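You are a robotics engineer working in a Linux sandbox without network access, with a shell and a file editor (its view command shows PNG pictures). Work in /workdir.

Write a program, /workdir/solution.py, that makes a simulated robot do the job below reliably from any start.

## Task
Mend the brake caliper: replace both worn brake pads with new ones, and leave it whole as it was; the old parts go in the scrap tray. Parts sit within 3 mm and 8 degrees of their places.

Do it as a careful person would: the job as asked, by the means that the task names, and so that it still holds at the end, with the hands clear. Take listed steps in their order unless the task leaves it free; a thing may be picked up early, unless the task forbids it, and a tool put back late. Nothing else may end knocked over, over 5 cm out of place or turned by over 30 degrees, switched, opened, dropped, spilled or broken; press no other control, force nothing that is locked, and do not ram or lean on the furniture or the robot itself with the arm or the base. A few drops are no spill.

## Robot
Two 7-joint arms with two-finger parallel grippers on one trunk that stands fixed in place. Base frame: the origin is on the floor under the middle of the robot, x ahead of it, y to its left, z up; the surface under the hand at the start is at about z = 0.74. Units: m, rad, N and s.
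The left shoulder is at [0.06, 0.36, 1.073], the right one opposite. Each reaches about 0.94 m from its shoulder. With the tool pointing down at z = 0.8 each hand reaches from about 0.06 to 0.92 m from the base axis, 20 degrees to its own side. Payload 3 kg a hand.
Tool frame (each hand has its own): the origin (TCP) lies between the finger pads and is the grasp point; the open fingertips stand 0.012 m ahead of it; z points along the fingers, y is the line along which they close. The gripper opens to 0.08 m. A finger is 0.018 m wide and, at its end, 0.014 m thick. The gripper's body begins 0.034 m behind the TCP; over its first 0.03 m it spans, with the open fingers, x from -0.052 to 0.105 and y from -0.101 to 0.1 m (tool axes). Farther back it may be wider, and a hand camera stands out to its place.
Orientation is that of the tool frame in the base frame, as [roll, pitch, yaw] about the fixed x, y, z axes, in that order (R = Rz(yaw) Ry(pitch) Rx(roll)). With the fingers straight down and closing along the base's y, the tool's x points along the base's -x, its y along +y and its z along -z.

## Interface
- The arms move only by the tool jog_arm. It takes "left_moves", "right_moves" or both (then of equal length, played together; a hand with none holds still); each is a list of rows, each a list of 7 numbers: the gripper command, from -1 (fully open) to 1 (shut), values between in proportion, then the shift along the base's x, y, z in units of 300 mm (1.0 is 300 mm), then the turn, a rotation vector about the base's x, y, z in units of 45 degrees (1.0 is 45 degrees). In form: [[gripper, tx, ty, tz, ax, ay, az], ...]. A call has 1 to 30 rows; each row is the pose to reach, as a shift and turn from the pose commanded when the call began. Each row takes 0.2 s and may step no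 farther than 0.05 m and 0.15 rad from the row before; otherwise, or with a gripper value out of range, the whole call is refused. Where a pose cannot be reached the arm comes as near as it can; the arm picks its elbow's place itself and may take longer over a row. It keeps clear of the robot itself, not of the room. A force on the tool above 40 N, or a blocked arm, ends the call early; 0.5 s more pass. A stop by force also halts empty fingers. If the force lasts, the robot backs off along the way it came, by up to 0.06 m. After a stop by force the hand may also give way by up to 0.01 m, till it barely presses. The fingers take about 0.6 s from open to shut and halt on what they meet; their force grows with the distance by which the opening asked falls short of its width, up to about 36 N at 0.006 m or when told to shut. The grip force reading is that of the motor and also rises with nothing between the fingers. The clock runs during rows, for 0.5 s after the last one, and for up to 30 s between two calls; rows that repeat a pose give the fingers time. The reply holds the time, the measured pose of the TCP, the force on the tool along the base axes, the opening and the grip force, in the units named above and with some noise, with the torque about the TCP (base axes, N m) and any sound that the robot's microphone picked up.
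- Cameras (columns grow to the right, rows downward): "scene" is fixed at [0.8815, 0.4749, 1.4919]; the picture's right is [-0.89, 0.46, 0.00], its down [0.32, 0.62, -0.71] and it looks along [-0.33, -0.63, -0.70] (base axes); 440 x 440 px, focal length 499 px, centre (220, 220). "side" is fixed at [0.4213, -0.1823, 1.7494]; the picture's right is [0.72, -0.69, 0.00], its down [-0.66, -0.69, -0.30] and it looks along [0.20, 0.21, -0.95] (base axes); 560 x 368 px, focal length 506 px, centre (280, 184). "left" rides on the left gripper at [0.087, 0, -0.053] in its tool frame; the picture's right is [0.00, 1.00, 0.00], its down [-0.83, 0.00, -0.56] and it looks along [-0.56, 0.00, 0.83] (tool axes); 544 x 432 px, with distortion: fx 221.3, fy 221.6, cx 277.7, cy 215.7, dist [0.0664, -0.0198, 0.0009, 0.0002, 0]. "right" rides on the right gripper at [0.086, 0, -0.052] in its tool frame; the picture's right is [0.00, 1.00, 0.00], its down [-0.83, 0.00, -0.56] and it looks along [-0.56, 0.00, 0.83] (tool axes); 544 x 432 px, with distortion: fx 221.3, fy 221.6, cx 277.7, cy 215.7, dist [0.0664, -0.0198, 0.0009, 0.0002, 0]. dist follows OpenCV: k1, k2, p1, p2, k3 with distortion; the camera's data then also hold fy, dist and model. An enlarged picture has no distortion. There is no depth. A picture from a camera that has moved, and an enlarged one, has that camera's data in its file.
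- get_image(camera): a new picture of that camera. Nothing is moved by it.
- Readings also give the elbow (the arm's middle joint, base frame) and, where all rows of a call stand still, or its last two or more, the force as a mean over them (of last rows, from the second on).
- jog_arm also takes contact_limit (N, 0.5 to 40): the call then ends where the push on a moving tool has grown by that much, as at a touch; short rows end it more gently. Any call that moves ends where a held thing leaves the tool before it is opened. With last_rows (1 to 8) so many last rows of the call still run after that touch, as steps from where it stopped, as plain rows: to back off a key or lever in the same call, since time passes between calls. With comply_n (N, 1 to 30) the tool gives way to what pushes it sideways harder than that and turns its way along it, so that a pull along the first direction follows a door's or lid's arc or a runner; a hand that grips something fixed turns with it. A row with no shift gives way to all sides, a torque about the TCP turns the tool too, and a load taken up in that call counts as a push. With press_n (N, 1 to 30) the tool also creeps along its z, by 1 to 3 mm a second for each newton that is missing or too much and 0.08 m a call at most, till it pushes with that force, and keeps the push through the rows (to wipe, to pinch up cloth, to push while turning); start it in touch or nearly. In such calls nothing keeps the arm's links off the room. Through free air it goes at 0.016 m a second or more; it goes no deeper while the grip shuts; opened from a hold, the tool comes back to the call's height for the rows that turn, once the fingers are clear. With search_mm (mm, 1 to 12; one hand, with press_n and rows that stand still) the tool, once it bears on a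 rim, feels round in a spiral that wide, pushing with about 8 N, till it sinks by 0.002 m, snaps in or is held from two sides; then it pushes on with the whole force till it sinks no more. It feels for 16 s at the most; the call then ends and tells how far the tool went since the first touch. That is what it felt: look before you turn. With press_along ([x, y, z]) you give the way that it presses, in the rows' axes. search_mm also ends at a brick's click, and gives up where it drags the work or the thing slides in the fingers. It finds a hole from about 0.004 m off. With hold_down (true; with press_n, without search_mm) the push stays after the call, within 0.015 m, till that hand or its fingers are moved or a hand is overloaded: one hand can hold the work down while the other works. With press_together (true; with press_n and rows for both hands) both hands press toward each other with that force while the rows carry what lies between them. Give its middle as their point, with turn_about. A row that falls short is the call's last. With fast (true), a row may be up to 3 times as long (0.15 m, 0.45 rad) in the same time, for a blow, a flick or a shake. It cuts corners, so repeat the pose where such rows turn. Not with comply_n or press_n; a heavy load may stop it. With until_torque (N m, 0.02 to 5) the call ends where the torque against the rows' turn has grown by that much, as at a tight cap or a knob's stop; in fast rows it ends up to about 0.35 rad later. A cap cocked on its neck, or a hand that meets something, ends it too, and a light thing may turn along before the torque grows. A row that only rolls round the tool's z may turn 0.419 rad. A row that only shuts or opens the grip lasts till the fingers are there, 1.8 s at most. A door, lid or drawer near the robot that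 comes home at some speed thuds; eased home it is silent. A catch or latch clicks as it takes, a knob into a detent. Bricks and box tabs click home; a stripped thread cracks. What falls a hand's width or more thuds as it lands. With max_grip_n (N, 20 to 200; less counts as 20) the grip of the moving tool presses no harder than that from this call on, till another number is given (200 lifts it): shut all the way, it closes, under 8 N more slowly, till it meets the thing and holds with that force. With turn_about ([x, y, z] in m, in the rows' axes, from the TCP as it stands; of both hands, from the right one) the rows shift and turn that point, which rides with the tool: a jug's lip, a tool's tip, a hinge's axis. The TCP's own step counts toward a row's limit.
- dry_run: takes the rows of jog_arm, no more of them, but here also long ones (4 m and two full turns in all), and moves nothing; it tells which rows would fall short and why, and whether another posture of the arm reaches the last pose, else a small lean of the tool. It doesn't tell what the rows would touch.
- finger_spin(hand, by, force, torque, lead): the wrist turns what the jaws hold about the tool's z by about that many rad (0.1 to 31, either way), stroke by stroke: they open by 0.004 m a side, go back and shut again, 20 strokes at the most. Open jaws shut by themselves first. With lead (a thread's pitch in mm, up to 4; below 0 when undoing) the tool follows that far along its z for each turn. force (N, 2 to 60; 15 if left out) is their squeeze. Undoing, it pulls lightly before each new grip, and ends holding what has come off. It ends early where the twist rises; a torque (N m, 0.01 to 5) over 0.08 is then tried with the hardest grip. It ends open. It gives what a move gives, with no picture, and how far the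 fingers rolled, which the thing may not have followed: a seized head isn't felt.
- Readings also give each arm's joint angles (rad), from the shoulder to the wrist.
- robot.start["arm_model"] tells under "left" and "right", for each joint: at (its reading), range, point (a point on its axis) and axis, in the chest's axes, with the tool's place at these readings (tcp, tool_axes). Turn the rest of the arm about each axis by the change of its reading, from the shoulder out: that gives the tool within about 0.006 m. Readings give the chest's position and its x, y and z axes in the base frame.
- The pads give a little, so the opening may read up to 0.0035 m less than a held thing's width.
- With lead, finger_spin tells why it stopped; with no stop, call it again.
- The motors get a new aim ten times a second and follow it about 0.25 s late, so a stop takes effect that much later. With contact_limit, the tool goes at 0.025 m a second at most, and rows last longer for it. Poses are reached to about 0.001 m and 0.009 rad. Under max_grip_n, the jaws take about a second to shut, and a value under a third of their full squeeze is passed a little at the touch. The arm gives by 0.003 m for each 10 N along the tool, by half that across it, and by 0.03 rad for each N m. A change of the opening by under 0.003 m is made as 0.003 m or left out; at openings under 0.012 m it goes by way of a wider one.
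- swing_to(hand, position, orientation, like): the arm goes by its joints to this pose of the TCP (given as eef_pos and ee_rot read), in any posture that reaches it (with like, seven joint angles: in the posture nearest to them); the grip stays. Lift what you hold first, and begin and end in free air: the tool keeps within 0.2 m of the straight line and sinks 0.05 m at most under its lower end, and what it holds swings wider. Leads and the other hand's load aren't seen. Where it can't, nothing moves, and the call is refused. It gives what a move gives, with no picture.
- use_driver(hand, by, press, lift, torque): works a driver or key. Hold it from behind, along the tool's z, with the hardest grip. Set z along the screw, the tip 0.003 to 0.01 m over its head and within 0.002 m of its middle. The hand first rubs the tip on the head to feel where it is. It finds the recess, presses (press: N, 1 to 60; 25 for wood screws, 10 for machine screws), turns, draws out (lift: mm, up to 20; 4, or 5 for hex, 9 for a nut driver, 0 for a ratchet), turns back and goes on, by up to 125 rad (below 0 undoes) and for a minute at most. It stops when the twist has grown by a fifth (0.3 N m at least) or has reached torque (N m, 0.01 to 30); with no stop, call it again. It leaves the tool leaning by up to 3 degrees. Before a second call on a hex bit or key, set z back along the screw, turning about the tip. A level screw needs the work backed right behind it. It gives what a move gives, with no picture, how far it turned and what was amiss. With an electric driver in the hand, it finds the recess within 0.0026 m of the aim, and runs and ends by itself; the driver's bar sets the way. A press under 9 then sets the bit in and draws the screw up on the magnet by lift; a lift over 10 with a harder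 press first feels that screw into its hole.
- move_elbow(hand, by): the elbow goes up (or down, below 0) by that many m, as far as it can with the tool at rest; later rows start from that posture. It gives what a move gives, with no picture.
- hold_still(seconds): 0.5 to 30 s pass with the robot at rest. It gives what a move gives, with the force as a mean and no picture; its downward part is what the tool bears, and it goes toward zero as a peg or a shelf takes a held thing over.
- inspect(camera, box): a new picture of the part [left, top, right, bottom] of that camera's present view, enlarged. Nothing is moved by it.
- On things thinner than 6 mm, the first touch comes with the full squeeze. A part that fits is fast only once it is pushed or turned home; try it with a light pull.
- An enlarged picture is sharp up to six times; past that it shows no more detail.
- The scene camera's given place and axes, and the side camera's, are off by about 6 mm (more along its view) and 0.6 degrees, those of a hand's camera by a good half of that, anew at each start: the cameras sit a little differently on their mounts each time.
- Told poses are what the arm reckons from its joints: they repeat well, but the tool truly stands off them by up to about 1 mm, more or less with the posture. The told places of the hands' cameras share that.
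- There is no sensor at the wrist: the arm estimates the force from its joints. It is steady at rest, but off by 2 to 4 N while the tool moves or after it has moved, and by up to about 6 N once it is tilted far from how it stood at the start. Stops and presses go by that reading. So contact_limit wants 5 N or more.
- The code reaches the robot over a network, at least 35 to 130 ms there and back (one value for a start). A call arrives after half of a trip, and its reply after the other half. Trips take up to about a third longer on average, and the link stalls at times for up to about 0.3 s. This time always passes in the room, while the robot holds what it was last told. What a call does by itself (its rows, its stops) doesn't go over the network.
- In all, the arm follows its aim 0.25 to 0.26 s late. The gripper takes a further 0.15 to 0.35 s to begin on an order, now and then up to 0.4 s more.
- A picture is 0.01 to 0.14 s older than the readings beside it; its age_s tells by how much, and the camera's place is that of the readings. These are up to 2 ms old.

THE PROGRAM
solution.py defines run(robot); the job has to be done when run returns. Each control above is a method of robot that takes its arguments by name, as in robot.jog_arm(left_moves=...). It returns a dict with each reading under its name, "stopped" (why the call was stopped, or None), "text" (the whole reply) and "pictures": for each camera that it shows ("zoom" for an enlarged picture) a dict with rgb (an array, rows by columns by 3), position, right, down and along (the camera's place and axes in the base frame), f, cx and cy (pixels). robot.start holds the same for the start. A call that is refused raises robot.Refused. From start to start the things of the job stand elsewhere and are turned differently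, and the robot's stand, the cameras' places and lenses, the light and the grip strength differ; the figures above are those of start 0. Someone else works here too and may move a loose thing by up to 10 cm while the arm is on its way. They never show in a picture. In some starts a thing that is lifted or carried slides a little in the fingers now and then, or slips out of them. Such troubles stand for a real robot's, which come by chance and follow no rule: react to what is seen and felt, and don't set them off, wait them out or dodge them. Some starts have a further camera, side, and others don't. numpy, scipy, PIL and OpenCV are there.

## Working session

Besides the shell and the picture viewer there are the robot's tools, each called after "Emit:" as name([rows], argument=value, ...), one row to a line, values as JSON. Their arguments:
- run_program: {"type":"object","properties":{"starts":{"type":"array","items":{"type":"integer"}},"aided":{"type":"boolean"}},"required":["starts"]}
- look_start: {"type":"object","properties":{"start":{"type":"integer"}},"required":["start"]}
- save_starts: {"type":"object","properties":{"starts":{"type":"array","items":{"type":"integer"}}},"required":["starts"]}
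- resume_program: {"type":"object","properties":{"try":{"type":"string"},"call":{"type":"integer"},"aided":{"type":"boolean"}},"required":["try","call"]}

Start 0 reads:
clock: 0.0
left_eef_pos: [0.5159, 0.1956, 1.0609]
left_ee_rot: [3.141, -0.002, -3.141]
left_contact_force: [0.0, 0.0, 0.0]
left_moment: [0.0, 0.0, 0.0]
left_grip_width: 0.0799
left_finger_force: 0.0
left_joint angles: [0.253, -0.175, 0.091, 2.295, 0.019, 1.021, 0.332]
left_elbow: [0.0832, 0.346, 1.398]
right_eef_pos: [0.5295, -0.3204, 1.0898]
right_ee_rot: [3.141, 0.0, -3.14]
right_contact_force: [0.0, 0.0, 0.0]
right_moment: [0.0, 0.0, 0.0]
right_grip_width: 0.0799
right_finger_force: 0.1
right_joint angles: [-0.005, -0.244, 0.084, 2.292, 0.023, 1.094, 0.066]
right_elbow: [0.063, -0.3531, 1.3999]
chest position: [0.0001, -0.0002, 1.0732]
chest axes: [[1.0, 0.0004, 0.0], [-0.0004, 1.0, 0.0], [0.0, 0.0, 1.0]]
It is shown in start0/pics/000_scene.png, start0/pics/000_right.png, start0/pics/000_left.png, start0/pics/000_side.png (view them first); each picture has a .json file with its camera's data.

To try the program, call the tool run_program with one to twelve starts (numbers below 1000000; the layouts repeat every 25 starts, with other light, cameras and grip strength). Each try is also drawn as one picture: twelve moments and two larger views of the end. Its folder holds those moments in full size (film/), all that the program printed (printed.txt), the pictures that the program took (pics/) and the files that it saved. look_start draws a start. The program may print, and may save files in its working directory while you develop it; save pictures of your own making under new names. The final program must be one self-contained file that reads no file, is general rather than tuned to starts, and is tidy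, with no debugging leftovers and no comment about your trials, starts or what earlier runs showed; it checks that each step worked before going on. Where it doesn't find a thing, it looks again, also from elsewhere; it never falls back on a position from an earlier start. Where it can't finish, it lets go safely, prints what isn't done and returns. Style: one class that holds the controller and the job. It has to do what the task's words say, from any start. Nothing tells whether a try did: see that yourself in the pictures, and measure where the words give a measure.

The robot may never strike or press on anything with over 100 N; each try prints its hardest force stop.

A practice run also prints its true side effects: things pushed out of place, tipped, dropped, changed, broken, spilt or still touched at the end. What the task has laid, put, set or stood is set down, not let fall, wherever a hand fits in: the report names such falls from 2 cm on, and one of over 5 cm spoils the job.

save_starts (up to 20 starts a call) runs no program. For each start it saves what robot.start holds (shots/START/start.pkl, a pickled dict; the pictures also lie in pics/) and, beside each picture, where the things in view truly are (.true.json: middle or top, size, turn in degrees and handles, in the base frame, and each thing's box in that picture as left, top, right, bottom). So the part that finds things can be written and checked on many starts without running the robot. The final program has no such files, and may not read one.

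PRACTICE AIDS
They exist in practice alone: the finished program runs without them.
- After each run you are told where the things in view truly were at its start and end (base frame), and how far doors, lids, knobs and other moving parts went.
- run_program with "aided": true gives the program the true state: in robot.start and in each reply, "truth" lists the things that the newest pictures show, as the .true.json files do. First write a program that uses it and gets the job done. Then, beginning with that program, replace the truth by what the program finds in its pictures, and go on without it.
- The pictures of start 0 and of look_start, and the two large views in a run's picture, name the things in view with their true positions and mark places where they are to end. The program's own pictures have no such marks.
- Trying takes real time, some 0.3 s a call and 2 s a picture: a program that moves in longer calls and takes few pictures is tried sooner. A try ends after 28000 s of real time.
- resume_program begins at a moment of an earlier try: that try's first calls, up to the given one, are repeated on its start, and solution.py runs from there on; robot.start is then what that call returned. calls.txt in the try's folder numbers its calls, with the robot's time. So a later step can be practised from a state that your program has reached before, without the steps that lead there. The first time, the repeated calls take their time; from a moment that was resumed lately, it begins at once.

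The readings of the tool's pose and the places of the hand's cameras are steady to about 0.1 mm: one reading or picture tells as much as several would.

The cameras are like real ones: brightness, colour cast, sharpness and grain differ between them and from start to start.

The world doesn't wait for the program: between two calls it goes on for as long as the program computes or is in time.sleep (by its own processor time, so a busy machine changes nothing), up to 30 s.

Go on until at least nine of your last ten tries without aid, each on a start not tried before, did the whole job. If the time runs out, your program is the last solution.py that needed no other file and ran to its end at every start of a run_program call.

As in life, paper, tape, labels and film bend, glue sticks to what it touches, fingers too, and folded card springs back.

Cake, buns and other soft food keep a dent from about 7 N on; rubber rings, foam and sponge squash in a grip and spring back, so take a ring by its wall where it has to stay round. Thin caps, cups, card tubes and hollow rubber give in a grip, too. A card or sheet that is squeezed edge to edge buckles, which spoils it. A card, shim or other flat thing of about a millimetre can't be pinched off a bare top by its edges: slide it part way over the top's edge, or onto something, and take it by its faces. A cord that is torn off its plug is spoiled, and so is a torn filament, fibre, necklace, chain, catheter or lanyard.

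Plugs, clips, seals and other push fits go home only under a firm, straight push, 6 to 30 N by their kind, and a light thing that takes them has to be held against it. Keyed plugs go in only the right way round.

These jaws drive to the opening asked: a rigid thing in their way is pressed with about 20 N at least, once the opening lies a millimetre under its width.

```bash
cd /workdir && ls -laR . | head -50 && cat start0/pics/*.json
```

```text
.:
total 16
drwxr-xr-x  4 agent agent 4096 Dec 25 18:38 .
drwxr-xr-x 22 root  root  4096 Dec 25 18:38 ..
drwxr-xr-x  2 agent agent 4096 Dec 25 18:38 pics
drwxr-xr-x  3 agent agent 4096 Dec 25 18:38 start0

./pics:
total 8
drwxr-xr-x 2 agent agent 4096 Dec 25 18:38 .
drwxr-xr-x 4 agent agent 4096 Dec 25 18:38 ..

./start0:
total 12
drwxr-xr-x 3 agent agent 4096 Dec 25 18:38 .
drwxr-xr-x 4 agent agent 4096 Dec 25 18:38 ..
drwxr-xr-x 2 agent agent 4096 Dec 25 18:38 pics

./start0/pics:
total 1284
drwxr-xr-x 2 agent agent   4096 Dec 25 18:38 .
drwxr-xr-x 3 agent agent   4096 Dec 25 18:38 ..
-rw-r--r-- 1 agent agent    273 Jan  1  1970 000_left.json
-rw-r--r-- 1 agent agent 328585 Jan  1  1970 000_left.png
-rw-r--r-- 1 agent agent    272 Jan  1  1970 000_right.json
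-rw-r--r-- 1 agent agent 354126 Jan  1  1970 000_right.png
-rw-r--r-- 1 agent agent    197 Jan  1  1970 000_scene.json
-rw-r--r-- 1 agent agent 318143 Jan  1  1970 000_scene.png
-rw-r--r-- 1 agent agent    195 Jan  1  1970 000_side.json
-rw-r--r-- 1 agent agent 282091 Jan  1  1970 000_side.png
{"position": [0.4288, 0.1958, 1.1147], "right": [-0.0001, 1.0, 0.001], "down": [0.8281, -0.0005, 0.5606], "along": [0.5606, 0.0009, -0.8281], "f": 221.3, "cx": 277.7, "cy": 215.7, "fy": 221.6, "dist": [0.0664, -0.0198, 0.0009, 0.0002, 0], "model": "radial", "age_s": 0.026}{"position": [0.4437, -0.3195, 1.1416], "right": [-0.0008, 1.0, 0.0004], "down": [0.827, 0.0004, 0.5624], "along": [0.5624, 0.0007, -0.827], "f": 221.3, "cx": 277.7, "cy": 215.7, "fy": 221.6, "dist": [0.0664, -0.0198, 0.0009, 0.0002, 0], "model": "radial", "age_s": 0.025}{"position": [0.8815, 0.4749, 1.4919], "right": [-0.887, 0.4618, 0.0], "down": [0.3232, 0.6207, -0.7143], "along": [-0.3299, -0.6335, -0.6999], "f": 498.9, "cx": 220.0, "cy": 220.0, "age_s": 0.028}{"position": [0.4213, -0.1823, 1.7494], "right": [0.7225, -0.6914, 0.0], "down": [-0.6603, -0.69, -0.2965], "along": [0.205, 0.2142, -0.955], "f": 505.5, "cx": 280.0, "cy": 184.0, "age_s": 0.029}
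```

View /workdir/start0/pics/000_scene.png

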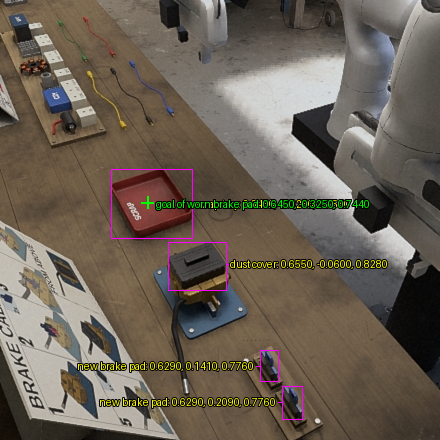

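View /workdir/start0/pics/000_right.png

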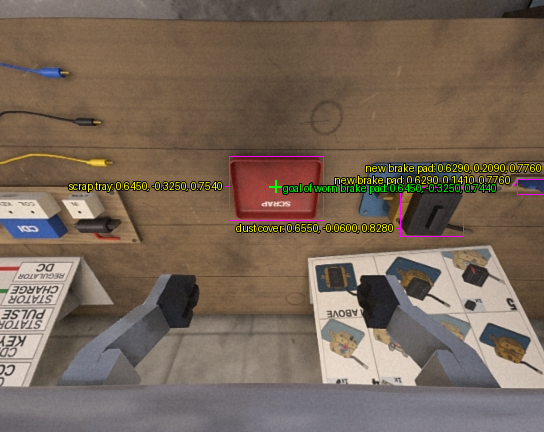

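View /workdir/start0/pics/000_left.png

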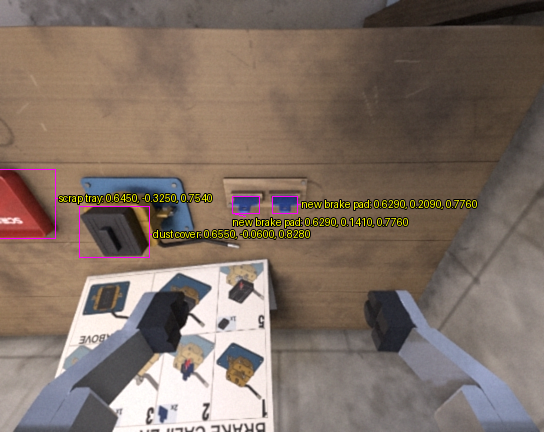

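View /workdir/start0/pics/000_side.png

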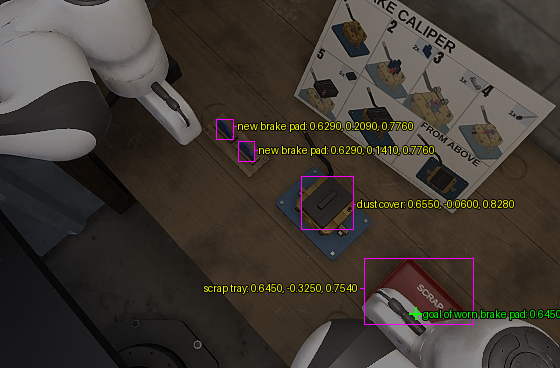

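Emit:
save_starts(starts=[0,1,2,3,4,5,6,7,8,9,10,11])

```text
shots/0: start.pkl, pics/000_scene.true.json, pics/000_right.true.json, pics/000_left.true.json, pics/000_side.true.json
shots/1: start.pkl, pics/000_scene.true.json, pics/000_right.true.json, pics/000_left.true.json, pics/000_side.true.json
shots/2: start.pkl, pics/000_scene.true.json, pics/000_right.true.json, pics/000_left.true.json, pics/000_side.true.json
shots/3: start.pkl, pics/000_scene.true.json, pics/000_right.true.json, pics/000_left.true.json, pics/000_side.true.json
shots/4: start.pkl, pics/000_scene.true.json, pics/000_right.true.json, pics/000_left.true.json, pics/000_side.true.json
shots/5: start.pkl, pics/000_scene.true.json, pics/000_right.true.json, pics/000_left.true.json, pics/000_side.true.json
shots/6: start.pkl, pics/000_scene.true.json, pics/000_right.true.json, pics/000_left.true.json, pics/000_side.true.json
shots/7: start.pkl, pics/000_scene.true.json, pics/000_right.true.json, pics/000_left.true.json, pics/000_side.true.json
shots/8: start.pkl, pics/000_scene.true.json, pics/000_right.true.json, pics/000_left.true.json, pics/000_side.true.json
shots/9: start.pkl, pics/000_scene.true.json, pics/000_right.true.json, pics/000_left.true.json, pics/000_side.true.json
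shots/10: start.pkl, pics/000_scene.true.json, pics/000_right.true.json, pics/000_left.true.json, pics/000_side.true.json
shots/11: start.pkl, pics/000_scene.true.json, pics/000_right.true.json, pics/000_left.true.json, pics/000_side.true.json
```

```bash
cd /workdir && cat > solution.py <<'EOF'
import numpy as np, pickle
def run(robot):
    s = robot.start
    for k, v in s.items():
        if k != 'pictures':
            print(k, repr(v))
    print(dir(robot))
    r = robot.inspect(camera='side', box=[290, 0, 560, 220])
    print(r['text'])
    r = robot.inspect(camera='side', box=[300, 10, 410, 120])
    r = robot.inspect(camera='side', box=[360, 30, 460, 130])
    r = robot.inspect(camera='side', box=[400, 60, 520, 180])
    r = robot.inspect(camera='side', box=[270, 150, 380, 270])
    r = robot.inspect(camera='scene', box=[150, 235, 260, 345])
    r = robot.inspect(camera='scene', box=[235, 335, 335, 435])
    r = robot.inspect(camera='left', box=[70, 160, 200, 280])
    r = robot.inspect(camera='left', box=[215, 160, 315, 240])
    r = robot.inspect(camera='right', box=[350, 150, 480, 260])
    print({k:(v if k!='pictures' else {c:{a:(b if a!='rgb' else b.shape) for a,b in p.items()} for c,p in v.items()}) for k,v in r.items()})
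EOF
nproc; free -g; python3 -c "import cv2, scipy, numpy; print(cv2.__version__, scipy.__version__, numpy.__version__)"; pip list 2>/dev/null
```

```text
2
               total        used        free      shared  buff/cache   available
Mem:               3           0           3           0           0           3
Swap:              0           0           0
4.12.0 1.16.1 2.3.5
```

Emit:
run_program(starts=[0])

```text
start 0: the program ran to its end; ended at 1 s after 10 calls; force stops 0; side effects: none; picture: runs/002_start0/film.png
truly, at the start (base frame, m): new brake pad middle [0.629, 0.209, 0.776], turned -90.0 degrees; new brake pad middle [0.629, 0.141, 0.776], turned -90.0 degrees; dust cover middle [0.655, -0.06, 0.828], turned -90.0 degrees; scrap tray top [0.645, -0.325, 0.744], turned -90.0 degrees; scrap tray middle [0.645, -0.325, 0.754], turned -90.0 degrees
truly, at the end (base frame, m): new brake pad middle [0.629, 0.209, 0.776], turned -90.0 degrees; new brake pad middle [0.629, 0.141, 0.776], turned -90.0 degrees; dust cover middle [0.655, -0.06, 0.828], turned -90.0 degrees; scrap tray top [0.645, -0.325, 0.744], turned -90.0 degrees; scrap tray middle [0.645, -0.325, 0.754], turned -90.0 degrees
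': {'at': [0.25307, -0.17488, 0.09023, 2.29563, 0.01868, 1.02154, 0.33231], 'range': [[-2.86234, 2.86234], [-1.72788, 1.72788], [-2.86234, 2.86234], [0.10472, 3.03687], [-2.86234, 2.86234], [-0.57596, 3.12414], [-3.64774, 2.07694]], 'point': [[0.06, 0.36, 0.0], [0.06, 0.36, 0.0], [0.0068, 0.3738, 0.3112], [0.0832, 0.3463, 0.3255], [0.4329, 0.224, 0.1949], [0.4329, 0.224, 0.1949], [0.5159, 0.1954, 0.0878]], 'axis': [[0.0, 0.0, -1.0], [0.2505, 0.9681, 0.0], [0.1685, -0.0436, -0.9847], [0.3353, 0.942, 0.0157], [-0.8056, 0.278, 0.5232], [0.3261, 0.9453, -0.0003], [0.0013, -0.0002, 1.0]], 'slides': [False, False, False, False, False, False, False], 'tcp': [0.5158, 0.1954, -0.0122], 'tool_axes': [[-1.0, -0.0001, 0.0013], [-0.0001, 1.0, 0.0002], [-0.0013, 0.0002, -1.0]]}, 'right': {'at': [-0.00524, -0.24435, 0.0843, 2.29109, 0.02234, 1.09345, 0.06545], 'range': [[-2.86234, 2.86234], [-1.72788, 1.72788], [-2.86234, 2.86234], [0.10472, 3.03687], [-2.86234, 2.86234], [-0.57596, 3.12414], [-3.64774, 2.07694]], 'point': [[0.06, -0.36, 0.0], [0.06, -0.36, 0.0], [-0.0165, -0.3596, 0.3066], [0.0633, -0.3531, 0.3265], [0.4414, -0.3262, 0.2236], [0.4414, -0.3262, 0.2236], [0.5293, -0.3204, 0.1167]], 'axis': [[0.0, 0.0, 1.0], [0.0053, 1.0, 0.0], [-0.2419, 0.0013, 0.9703], [-0.0764, 0.9969, -0.0204], [0.8866, 0.0586, -0.4588], [-0.0661, 0.9978, -0.0004], [0.0007, -0.0004, -1.0]], 'slides': [False, False, False, False, False, False, False], 'tcp': [0.5294, -0.3205, 0.0166], 'tool_axes': [[-1.0, -0.0007, -0.0007], [-0.0007, 1.0, -0.0004], [0.0007, -0.0004, -1.0]]}}
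['Refused', '__class__', '__delattr__', '__dict__', '__dir__', '__doc__', '__eq__', '__firstlineno__', '__format__', '__ge__', '__getattr__', '__getattribute__', '__getstate__', '__gt__', '__hash__', '__init__', '__init_subclass__', '__le__', '__lt__', '__module__', '__ne__', '__new__', '__reduce__', '__reduce_ex__', '__repr__', '__setattr__', '__sizeof__', '__static_attributes__', '__str__', '__subclasshook__', '__weakref__', '_answer', '_n', 'start']
1.67 times; it has an f, cx and cy of its own
{'stopped': None, 'text': '4.00 times; it has an f, cx and cy of its own', '4.00 times; it has an f, cx and cy of its own': '', 'pictures': {'zoom': {'position': array([ 0.4436, -0.3197,  1.1416]), 'right': array([-8.e-04,  1.e+00,  4.e-04]), 'down': array([8.269e-01, 4.000e-04, 5.624e-01]), 'along': array([ 5.624e-01,  7.000e-04, -8.269e-01]), 'f': 886.2, 'cx': -260.7, 'cy': 259.7, 'age_s': 0.033, 'rgb': (435, 544, 3)}}}
```

```bash
cd /workdir && ls -R shots/0 && for f in shots/0/pics/*.true.json; do echo $f; cat $f; echo; done
```

```text
shots/0:
pics
start.pkl

shots/0/pics:
000_left.json
000_left.png
000_left.true.json
000_right.json
000_right.png
000_right.true.json
000_scene.json
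000_scene.png
000_scene.true.json
000_side.json
000_side.png
000_side.true.json
shots/0/pics/000_left.true.json
{"time_s": 0.0, "things": [{"name": "new brake pad", "centre": [0.629, 0.209, 0.776], "size": [0.044, 0.009, 0.057], "yaw": -90.0, "tilt": 3, "foot_top_z": [0.748, 0.805], "box": [272, 196, 297, 213]}, {"name": "new brake pad", "centre": [0.629, 0.141, 0.776], "size": [0.044, 0.009, 0.057], "yaw": -90.0, "tilt": 3, "foot_top_z": [0.748, 0.805], "box": [232, 196, 259, 213]}, {"name": "dust cover", "centre": [0.655, -0.06, 0.828], "size": [0.062, 0.084, 0.036], "yaw": -90.0, "tilt": 0, "foot_top_z": [0.81, 0.846], "box": [79, 206, 149, 257]}, {"name": "scrap tray", "top": [0.645, -0.325, 0.744], "size": [0.164, 0.124], "yaw": -90.0}, {"name": "scrap tray", "centre": [0.645, -0.325, 0.754], "size": [0.17, 0.13, 0.028], "yaw": -90.0, "tilt": 0, "foot_top_z": [0.74, 0.768], "box": [-4, 169, 55, 238]}]}
shots/0/pics/000_right.true.json
{"time_s": 0.0, "things": [{"name": "new brake pad", "centre": [0.629, 0.209, 0.776], "size": [0.044, 0.009, 0.057], "yaw": -90.0, "tilt": 3, "foot_top_z": [0.748, 0.805], "box": [554, 179, 559, 186]}, {"name": "new brake pad", "centre": [0.629, 0.141, 0.776], "size": [0.044, 0.009, 0.057], "yaw": -90.0, "tilt": 3, "foot_top_z": [0.748, 0.805], "box": [517, 179, 558, 194]}, {"name": "dust cover", "centre": [0.655, -0.06, 0.828], "size": [0.062, 0.084, 0.036], "yaw": -90.0, "tilt": 0, "foot_top_z": [0.81, 0.846], "box": [400, 187, 463, 236]}, {"name": "scrap tray", "top": [0.645, -0.325, 0.744], "size": [0.164, 0.124], "yaw": -90.0}, {"name": "scrap tray", "centre": [0.645, -0.325, 0.754], "size": [0.17, 0.13, 0.028], "yaw": -90.0, "tilt": 0, "foot_top_z": [0.74, 0.768], "box": [229, 156, 323, 220]}]}
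shots/0/pics/000_scene.true.json
{"time_s": 0.0, "things": [{"name": "new brake pad", "centre": [0.629, 0.209, 0.776], "size": [0.044, 0.009, 0.057], "yaw": -90.0, "tilt": 3, "foot_top_z": [0.748, 0.805], "box": [282, 386, 302, 419]}, {"name": "new brake pad", "centre": [0.629, 0.141, 0.776], "size": [0.044, 0.009, 0.057], "yaw": -90.0, "tilt": 3, "foot_top_z": [0.748, 0.805], "box": [260, 350, 278, 381]}, {"name": "dust cover", "centre": [0.655, -0.06, 0.828], "size": [0.062, 0.084, 0.036], "yaw": -90.0, "tilt": 0, "foot_top_z": [0.81, 0.846], "box": [168, 242, 226, 290]}, {"name": "scrap tray", "top": [0.645, -0.325, 0.744], "size": [0.164, 0.124], "yaw": -90.0}, {"name": "scrap tray", "centre": [0.645, -0.325, 0.754], "size": [0.17, 0.13, 0.028], "yaw": -90.0, "tilt": 0, "foot_top_z": [0.74, 0.768], "box": [111, 169, 192, 238]}]}
shots/0/pics/000_side.true.json
{"time_s": 0.0, "things": [{"name": "new brake pad", "centre": [0.629, 0.209, 0.776], "size": [0.044, 0.009, 0.057], "yaw": -90.0, "tilt": 3, "foot_top_z": [0.748, 0.805], "box": [216, 119, 233, 139]}, {"name": "new brake pad", "centre": [0.629, 0.141, 0.776], "size": [0.044, 0.009, 0.057], "yaw": -90.0, "tilt": 3, "foot_top_z": [0.748, 0.805], "box": [238, 141, 254, 161]}, {"name": "dust cover", "centre": [0.655, -0.06, 0.828], "size": [0.062, 0.084, 0.036], "yaw": -90.0, "tilt": 0, "foot_top_z": [0.81, 0.846], "box": [301, 176, 353, 229]}, {"name": "scrap tray", "top": [0.645, -0.325, 0.744], "size": [0.164, 0.124], "yaw": -90.0}, {"name": "scrap tray", "centre": [0.645, -0.325, 0.754], "size": [0.17, 0.13, 0.028], "yaw": -90.0, "tilt": 0, "foot_top_z": [0.74, 0.768], "box": [364, 258, 473, 324]}]}
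```

```bash
cd /workdir && ls -R runs/002_start0 && cat runs/002_start0/printed.txt | head -c 5000; cat runs/002_start0/calls.txt
```

```text
runs/002_start0:
calls.txt
film
film.png
pics
printed.txt
solution.py

runs/002_start0/film:
00_0s.png
01_0s.png
02_0s.png
03_0s.png
04_0s.png
05_0s.png
06_1s.png
07_1s.png
08_1s.png
09_1s.png
10_1s.png
11_1s.png

runs/002_start0/pics:
000_left.json
000_left.png
000_right.json
000_right.png
000_scene.json
000_scene.png
000_side.json
000_side.png
001_zoom.json
001_zoom.png
002_zoom.json
002_zoom.png
003_zoom.json
003_zoom.png
004_zoom.json
004_zoom.png
005_zoom.json
005_zoom.png
006_zoom.json
006_zoom.png
007_zoom.json
007_zoom.png
008_zoom.json
008_zoom.png
009_zoom.json
009_zoom.png
010_zoom.json
010_zoom.png
stopped None
text 'clock: 0.0\nleft_eef_pos: [0.5159, 0.1956, 1.0609]\nleft_ee_rot: [3.141, -0.002, -3.141]\nleft_contact_force: [0.0, 0.0, 0.0]\nleft_moment: [0.0, 0.0, 0.0]\nleft_grip_width: 0.0799\nleft_finger_force: 0.0\nleft_joint angles: [0.253, -0.175, 0.091, 2.295, 0.019, 1.021, 0.332]\nleft_elbow: [0.0832, 0.346, 1.398]\nright_eef_pos: [0.5295, -0.3204, 1.0898]\nright_ee_rot: [3.141, 0.0, -3.14]\nright_contact_force: [0.0, 0.0, 0.0]\nright_moment: [0.0, 0.0, 0.0]\nright_grip_width: 0.0799\nright_finger_force: 0.1\nright_joint angles: [-0.005, -0.244, 0.084, 2.292, 0.023, 1.094, 0.066]\nright_elbow: [0.063, -0.3531, 1.3999]\nchest position: [0.0001, -0.0002, 1.0732]\nchest axes: [[1.0, 0.0004, 0.0], [-0.0004, 1.0, 0.0], [0.0, 0.0, 1.0]]'
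clock 0.0
left_eef_pos [0.5159, 0.1956, 1.0609]
left_ee_rot [3.141, -0.002, -3.141]
left_contact_force [0.0, 0.0, 0.0]
left_moment [0.0, 0.0, 0.0]
left_grip_width 0.0799
left_finger_force 0.0
left_joint angles [0.253, -0.175, 0.091, 2.295, 0.019, 1.021, 0.332]
left_elbow [0.0832, 0.346, 1.398]
right_eef_pos [0.5295, -0.3204, 1.0898]
right_ee_rot [3.141, 0.0, -3.14]
right_contact_force [0.0, 0.0, 0.0]
right_moment [0.0, 0.0, 0.0]
right_grip_width 0.0799
right_finger_force 0.1
right_joint angles [-0.005, -0.244, 0.084, 2.292, 0.023, 1.094, 0.066]
right_elbow [0.063, -0.3531, 1.3999]
chest position [0.0001, -0.0002, 1.0732]
chest axes [[1.0, 0.0004, 0.0], [-0.0004, 1.0, 0.0], [0.0, 0.0, 1.0]]
arm_model {'left': {'at': [0.25307, -0.17488, 0.09023, 2.29563, 0.01868, 1.02154, 0.33231], 'range': [[-2.86234, 2.86234], [-1.72788, 1.72788], [-2.86234, 2.86234], [0.10472, 3.03687], [-2.86234, 2.86234], [-0.57596, 3.12414], [-3.64774, 2.07694]], 'point': [[0.06, 0.36, 0.0], [0.06, 0.36, 0.0], [0.0068, 0.3738, 0.3112], [0.0832, 0.3463, 0.3255], [0.4329, 0.224, 0.1949], [0.4329, 0.224, 0.1949], [0.5159, 0.1954, 0.0878]], 'axis': [[0.0, 0.0, -1.0], [0.2505, 0.9681, 0.0], [0.1685, -0.0436, -0.9847], [0.3353, 0.942, 0.0157], [-0.8056, 0.278, 0.5232], [0.3261, 0.9453, -0.0003], [0.0013, -0.0002, 1.0]], 'slides': [False, False, False, False, False, False, False], 'tcp': [0.5158, 0.1954, -0.0122], 'tool_axes': [[-1.0, -0.0001, 0.0013], [-0.0001, 1.0, 0.0002], [-0.0013, 0.0002, -1.0]]}, 'right': {'at': [-0.00524, -0.24435, 0.0843, 2.29109, 0.02234, 1.09345, 0.06545], 'range': [[-2.86234, 2.86234], [-1.72788, 1.72788], [-2.86234, 2.86234], [0.10472, 3.03687], [-2.86234, 2.86234], [-0.57596, 3.12414], [-3.64774, 2.07694]], 'point': [[0.06, -0.36, 0.0], [0.06, -0.36, 0.0], [-0.0165, -0.3596, 0.3066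], [0.0633, -0.3531, 0.3265], [0.4414, -0.3262, 0.2236], [0.4414, -0.3262, 0.2236], [0.5293, -0.3204, 0.1167]], 'axis': [[0.0, 0.0, 1.0], [0.0053, 1.0, 0.0], [-0.2419, 0.0013, 0.9703], [-0.0764, 0.9969, -0.0204], [0.8866, 0.0586, -0.4588], [-0.0661, 0.9978, -0.0004], [0.0007, -0.0004, -1.0]], 'slides': [False, False, False, False, False, False, False], 'tcp': [0.5294, -0.3205, 0.0166], 'tool_axes': [[-1.0, -0.0007, -0.0007], [-0.0007, 1.0, -0.0004], [0.0007, -0.0004, -1.0]]}}
['Refused', '__class__', '__delattr__', '__dict__', '__dir__', '__doc__', '__eq__', '__firstlineno__', '__format__', '__ge__', '__getattr__', '__getattribute__', '__getstate__', '__gt__', '__hash__', '__init__', '__init_subclass__', '__le__', '__lt__', '__module__', '__ne__', '__new__', '__reduce__', '__reduce_ex__', '__repr__', '__setattr__', '__sizeof__', '__static_attributes__', '__str__', '__subclasshook__', '__weakref__', '_answer', '_n', 'start']
1.67 times; it has an f, cx and cy of its own
{'stopped': None, 'text': '4.00 times; it has an f, cx and cy of its own', '4.00 times; it has an f, cx and cy of its own': '', 'pictures': {'zoom': {'position': array([ 0.4436, -0.3197,  1.1416]), 'right': array([-8.e-04,  1.e+00,  4.e-04]), 'down': array([8.269e-01, 4.000e-04, 5.624e-01]), 'along': array([ 5.624e-01,  7.000e-04, -8.269e-01]), 'f': 886.2, 'cx': -260.7, 'cy': 259.7, 'age_s': 0.033, 'rgb': (435, 544, 3)}}}
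1 0.1 s inspect
2 0.2 s inspect
3 0.2 s inspect
4 0.3 s inspect
5 0.4 s inspect
6 0.5 s inspect
7 0.6 s inspect
8 0.7 s inspect
9 0.8 s inspect
10 0.9 s inspect
```

View /workdir/runs/002_start0/pics/001_zoom.png

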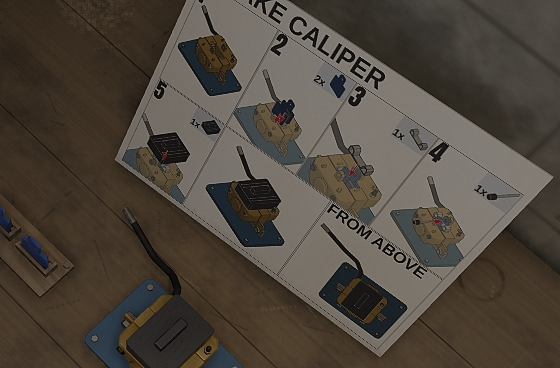

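View /workdir/runs/002_start0/pics/003_zoom.png

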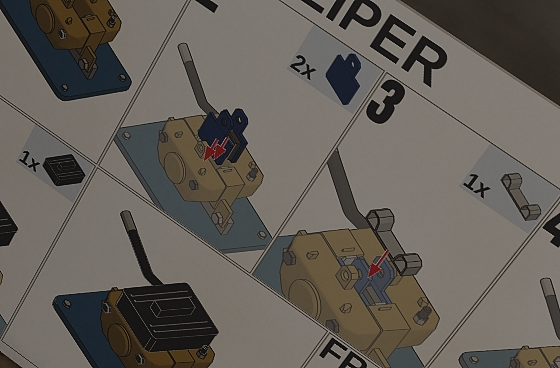

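View /workdir/runs/002_start0/pics/006_zoom.png

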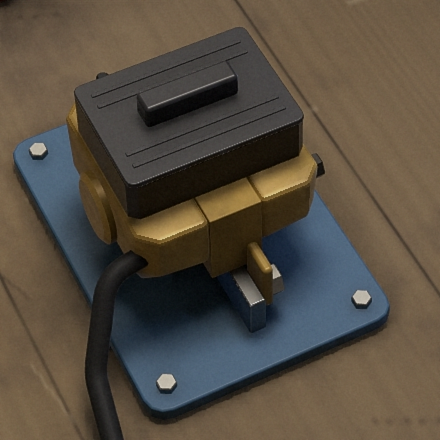

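View /workdir/runs/002_start0/pics/007_zoom.png

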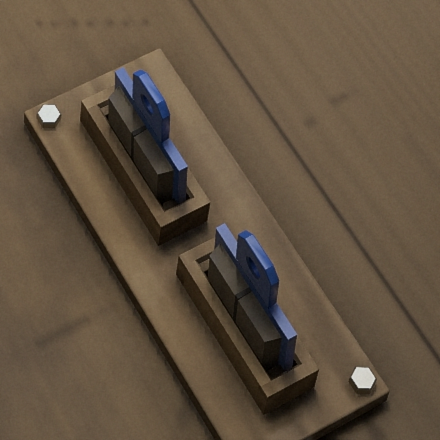

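View /workdir/runs/002_start0/pics/008_zoom.png

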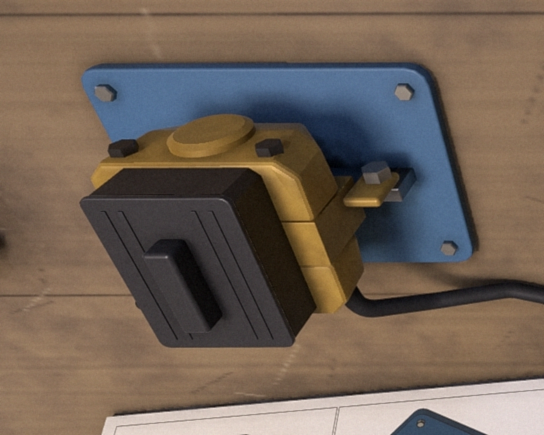

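```bash
cd /workdir && mkdir -p tools && cat > tools/montage.py <<'EOF'
import sys, numpy as np
from PIL import Image, ImageDraw
def montage(files, out, cols=3, scale=1.0, labels=None):
    ims=[Image.open(f).convert('RGB') if isinstance(f,str) else Image.fromarray(f) for f in files]
    ims=[i.resize((int(i.width*scale),int(i.height*scale)),Image.LANCZOS) for i in ims]
    w=max(i.width for i in ims);h=max(i.height for i in ims)
    rows=(len(ims)+cols-1)//cols
    M=Image.new('RGB',(w*cols,h*rows))
    for k,i in enumerate(ims):
        d=ImageDraw.Draw(i); d.text((3,3),(labels[k] if labels else (files[k][-32:] if isinstance(files[k],str) else str(k))),fill=(255,255,0))
        M.paste(i,((k%cols)*w,(k//cols)*h))
    M.save(out)
if __name__=='__main__':
    montage(sys.argv[4:],sys.argv[1],int(sys.argv[2]),float(sys.argv[3]))
EOF
python3 tools/montage.py pics/m_scene.png 4 1.0 $(for i in 0 1 2 3 4 5 6 7 8 9 10 11; do echo shots/$i/pics/000_scene.png; done)
python3 - <<'EOF'
import json,pickle
for i in range(12):
    s=pickle.load(open(f'/workdir/shots/{i}/start.pkl','rb'))
    print(i, s['left_eef_pos'], s['right_eef_pos'], s['chest position'], list(s['pictures']))
    seen=set()
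    for c in ['scene','left','right','side']:
        for t in json.load(open(f'/workdir/shots/{i}/pics/000_{c}.true.json'))['things']:
            k=(t['name'],tuple(t.get('centre',t.get('top'))))
            if k in seen or 'top' in t: continue
            seen.add(k); print('   ',t['name'],t['centre'],t['size'],t['yaw'],t['tilt'],t['foot_top_z'])
EOF
```

```text
0 [0.5159, 0.1956, 1.0609] [0.5295, -0.3204, 1.0898] [0.0001, -0.0002, 1.0732] ['scene', 'right', 'left', 'side']
    new brake pad [0.629, 0.209, 0.776] [0.044, 0.009, 0.057] -90.0 3 [0.748, 0.805]
    new brake pad [0.629, 0.141, 0.776] [0.044, 0.009, 0.057] -90.0 3 [0.748, 0.805]
    dust cover [0.655, -0.06, 0.828] [0.062, 0.084, 0.036] -90.0 0 [0.81, 0.846]
    scrap tray [0.645, -0.325, 0.754] [0.17, 0.13, 0.028] -90.0 0 [0.74, 0.768]
1 [0.6383, 0.2313, 1.0402] [0.4842, -0.1829, 1.1062] [0.0002, 0.0001, 1.073] ['scene', 'right', 'left', 'side']
    new brake pad [0.729, 0.259, 0.776] [0.044, 0.009, 0.057] -90.0 3 [0.748, 0.805]
    new brake pad [0.729, 0.191, 0.776] [0.044, 0.009, 0.057] -90.0 3 [0.748, 0.805]
    dust cover [0.755, -0.01, 0.828] [0.062, 0.084, 0.036] -90.0 0 [0.81, 0.846]
2 [0.6031, 0.3419, 1.0496] [0.5573, -0.2647, 1.1208] [-0.0001, -0.0, 1.0731] ['scene', 'right', 'left', 'side']
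    new brake pad [0.729, 0.259, 0.776] [0.044, 0.009, 0.057] -90.0 3 [0.748, 0.805]
    new brake pad [0.729, 0.191, 0.776] [0.044, 0.009, 0.057] -90.0 3 [0.748, 0.805]
    dust cover [0.755, -0.01, 0.828] [0.062, 0.084, 0.036] -90.0 0 [0.81, 0.846]
    scrap tray [0.745, -0.275, 0.754] [0.17, 0.13, 0.028] -90.0 0 [0.74, 0.768]
3 [0.5952, 0.2212, 1.0323] [0.5081, -0.2837, 1.0745] [0.0, -0.0001, 1.0732] ['scene', 'right', 'left', 'side']
    new brake pad [0.579, 0.209, 0.776] [0.044, 0.009, 0.057] -90.0 3 [0.748, 0.805]
    new brake pad [0.579, 0.141, 0.776] [0.044, 0.009, 0.057] -90.0 3 [0.748, 0.805]
    dust cover [0.605, -0.06, 0.828] [0.062, 0.084, 0.036] -90.0 0 [0.81, 0.846]
    scrap tray [0.595, -0.325, 0.754] [0.17, 0.13, 0.028] -90.0 0 [0.74, 0.768]
    leaflet [0.909, -0.002, 0.873] [0.42, 0.193, 0.265] -92.0 0 [0.74, 1.005]
4 [0.6016, 0.1648, 1.0775] [0.5394, -0.3318, 1.1239] [-0.0001, 0.0001, 1.0731] ['scene', 'right', 'left', 'side']
    new brake pad [0.579, 0.209, 0.776] [0.044, 0.009, 0.057] -90.0 3 [0.748, 0.805]
    new brake pad [0.579, 0.141, 0.776] [0.044, 0.009, 0.057] -90.0 3 [0.748, 0.805]
    dust cover [0.605, -0.06, 0.828] [0.062, 0.084, 0.036] -90.0 0 [0.81, 0.846]
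    leaflet [0.833, 0.021, 0.873] [0.42, 0.193, 0.265] -86.0 0 [0.74, 1.005]
    scrap tray [0.595, -0.325, 0.754] [0.17, 0.13, 0.028] -90.0 0 [0.74, 0.768]
5 [0.6215, 0.3178, 1.1117] [0.4813, -0.2432, 1.1091] [0.0, -0.0, 1.073] ['scene', 'right', 'left', 'side']
    new brake pad [0.679, 0.259, 0.776] [0.044, 0.009, 0.057] -90.0 3 [0.748, 0.805]
    new brake pad [0.679, 0.191, 0.776] [0.044, 0.009, 0.057] -90.0 3 [0.748, 0.805]
    dust cover [0.705, -0.01, 0.828] [0.062, 0.084, 0.036] -90.0 0 [0.81, 0.846]
    scrap tray [0.695, -0.275, 0.754] [0.17, 0.13, 0.028] -90.0 0 [0.74, 0.768]
6 [0.5088, 0.2416, 1.0486] [0.485, -0.2159, 1.0209] [-0.0001, 0.0001, 1.0731] ['scene', 'right', 'left', 'side']
    new brake pad [0.579, 0.259, 0.776] [0.044, 0.009, 0.057] -90.0 3 [0.748, 0.805]
    new brake pad [0.579, 0.191, 0.776] [0.044, 0.009, 0.057] -90.0 3 [0.748, 0.805]
    dust cover [0.605, -0.01, 0.828] [0.062, 0.084, 0.036] -90.0 0 [0.81, 0.846]
    scrap tray [0.595, -0.275, 0.754] [0.17, 0.13, 0.028] -90.0 0 [0.74, 0.768]
    leaflet [0.841, -0.075, 0.873] [0.42, 0.193, 0.265] -84.0 0 [0.74, 1.005]
7 [0.4436, 0.3304, 1.0258] [0.6074, -0.1259, 1.0909] [-0.0, 0.0001, 1.0731] ['scene', 'right', 'left', 'side']
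    new brake pad [0.629, 0.359, 0.776] [0.044, 0.009, 0.057] -90.0 3 [0.748, 0.805]
    new brake pad [0.629, 0.291, 0.776] [0.044, 0.009, 0.057] -90.0 3 [0.748, 0.805]
    dust cover [0.655, 0.09, 0.828] [0.062, 0.084, 0.036] -90.0 0 [0.81, 0.846]
    scrap tray [0.645, -0.175, 0.754] [0.17, 0.13, 0.028] -90.0 0 [0.74, 0.768]
    leaflet [0.916, 0.025, 0.873] [0.42, 0.193, 0.265] -102.0 0 [0.74, 1.005]
8 [0.5206, 0.3223, 1.0294] [0.6355, -0.2109, 1.0801] [-0.0001, -0.0, 1.0733] ['scene', 'right', 'left', 'side']
    new brake pad [0.729, 0.309, 0.776] [0.044, 0.009, 0.057] -90.0 3 [0.748, 0.805]
    new brake pad [0.729, 0.241, 0.776] [0.044, 0.009, 0.057] -90.0 3 [0.748, 0.805]
    dust cover [0.755, 0.04, 0.828] [0.062, 0.084, 0.036] -90.0 0 [0.81, 0.846]
    scrap tray [0.745, -0.225, 0.754] [0.17, 0.13, 0.028] -90.0 0 [0.74, 0.768]
9 [0.4723, 0.2281, 1.0706] [0.4621, -0.2338, 1.0742] [0.0002, -0.0, 1.073] ['scene', 'right', 'left', 'side']
    new brake pad [0.679, 0.259, 0.776] [0.044, 0.009, 0.057] -90.0 3 [0.748, 0.805]
    new brake pad [0.679, 0.191, 0.776] [0.044, 0.009, 0.057] -90.0 3 [0.748, 0.805]
    dust cover [0.705, -0.01, 0.828] [0.062, 0.084, 0.036] -90.0 0 [0.81, 0.846]
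    scrap tray [0.695, -0.275, 0.754] [0.17, 0.13, 0.028] -90.0 0 [0.74, 0.768]
10 [0.4949, 0.3256, 1.0484] [0.6012, -0.1495, 1.0937] [-0.0001, 0.0001, 1.073] ['scene', 'right', 'left', 'side']
    new brake pad [0.579, 0.309, 0.776] [0.044, 0.009, 0.057] -90.0 3 [0.748, 0.805]
    new brake pad [0.579, 0.241, 0.776] [0.044, 0.009, 0.057] -90.0 3 [0.748, 0.805]
    dust cover [0.605, 0.04, 0.828] [0.062, 0.084, 0.036] -90.0 0 [0.81, 0.846]
    scrap tray [0.595, -0.225, 0.754] [0.17, 0.13, 0.028] -90.0 0 [0.74, 0.768]
    leaflet [0.839, -0.014, 0.873] [0.42, 0.193, 0.265] -95.0 0 [0.74, 1.005]
11 [0.5791, 0.35, 1.1144] [0.6182, -0.0756, 1.1188] [0.0001, 0.0001, 1.073] ['scene', 'right', 'left', 'side']
    new brake pad [0.579, 0.359, 0.776] [0.044, 0.009, 0.057] -90.0 3 [0.748, 0.805]
    new brake pad [0.579, 0.291, 0.776] [0.044, 0.009, 0.057] -90.0 3 [0.748, 0.805]
    dust cover [0.605, 0.09, 0.828] [0.062, 0.084, 0.036] -90.0 0 [0.81, 0.846]
    scrap tray [0.595, -0.175, 0.754] [0.17, 0.13, 0.028] -90.0 0 [0.74, 0.768]
    leaflet [0.852, 0.12, 0.873] [0.42, 0.193, 0.265] -80.0 0 [0.74, 1.005]
```

View /workdir/pics/m_scene.png

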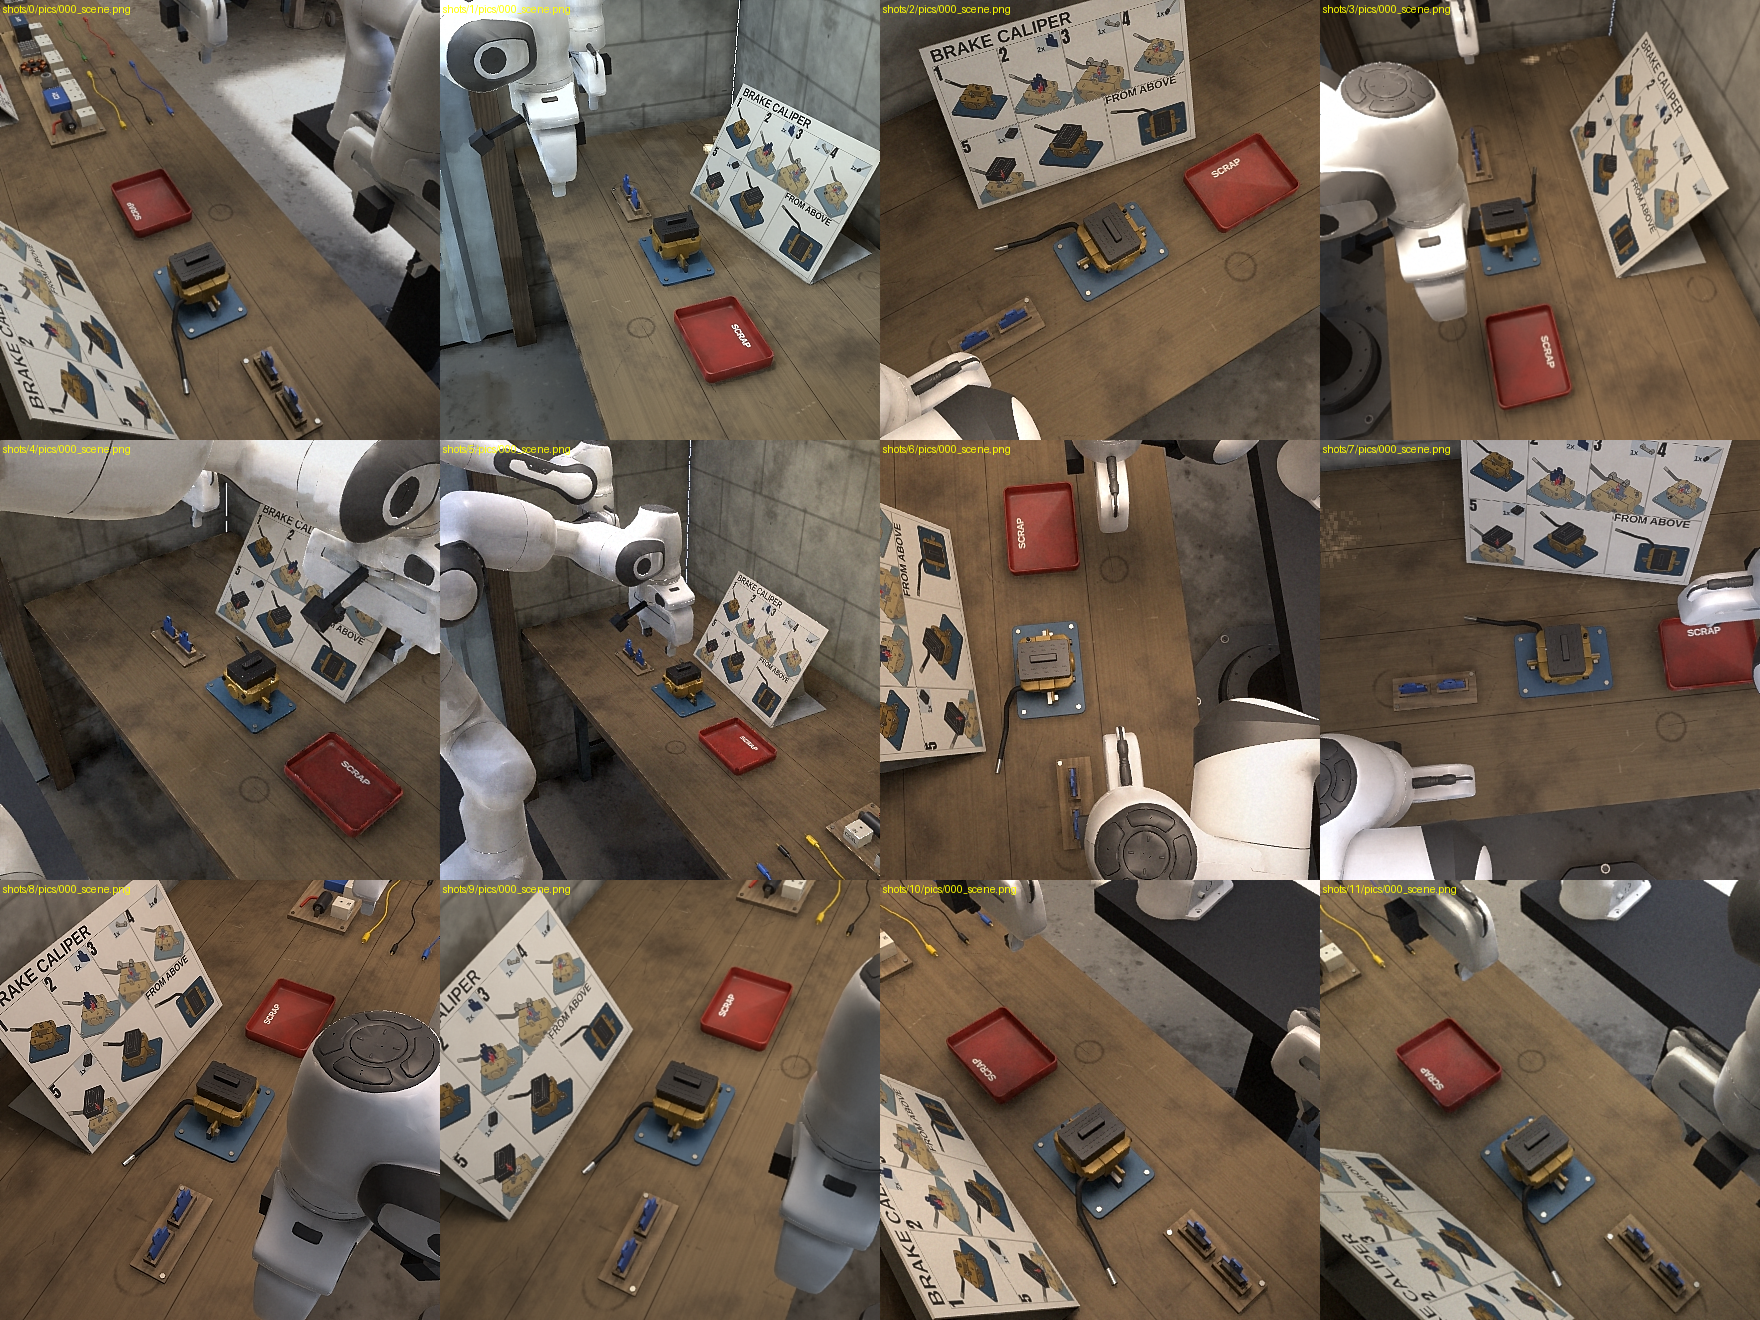

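```bash
cd /workdir && cat > solution.py <<'EOF'
import numpy as np
def run(robot):
    for b in ([50,55,130,135],[115,35,195,115],[178,25,258,105],[238,10,318,90],[85,120,165,200],[150,100,230,180],[230,80,310,160],[145,25,185,65],[205,10,245,50],[265,0,305,40]):
        r = robot.inspect(camera='scene', box=b)
        print(r['text'])
EOF
```

```text
(no output)
```

Emit:
run_program(starts=[2])

```text
start 2: the program ran to its end; ended at 1 s after 10 calls; force stops 0; side effects: none; picture: runs/003_start2/film.png
truly, at the start (base frame, m): new brake pad middle [0.729, 0.259, 0.776], turned -90.0 degrees; new brake pad middle [0.729, 0.191, 0.776], turned -90.0 degrees; dust cover middle [0.755, -0.01, 0.828], turned -90.0 degrees; scrap tray top [0.745, -0.275, 0.744], turned -90.0 degrees; scrap tray middle [0.745, -0.275, 0.754], turned -90.0 degrees
truly, at the end (base frame, m): new brake pad middle [0.729, 0.259, 0.776], turned -90.0 degrees; new brake pad middle [0.729, 0.191, 0.776], turned -90.0 degrees; dust cover middle [0.755, -0.01, 0.828], turned -90.0 degrees; scrap tray top [0.745, -0.275, 0.744], turned -90.0 degrees; scrap tray middle [0.745, -0.275, 0.754], turned -90.0 degrees
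5.50 times; it has an f, cx and cy of its own
5.50 times; it has an f, cx and cy of its own
5.50 times; it has an f, cx and cy of its own
5.50 times; it has an f, cx and cy of its own
5.50 times; it has an f, cx and cy of its own
5.50 times; it has an f, cx and cy of its own
5.50 times; it has an f, cx and cy of its own
11.00 times; it has an f, cx and cy of its own
11.00 times; it has an f, cx and cy of its own
11.00 times; it has an f, cx and cy of its own
```

```bash
cd /workdir && python3 tools/montage.py pics/m.png 4 1.0 runs/003_start2/pics/0*zoom.png
```

```text
(no output)
```

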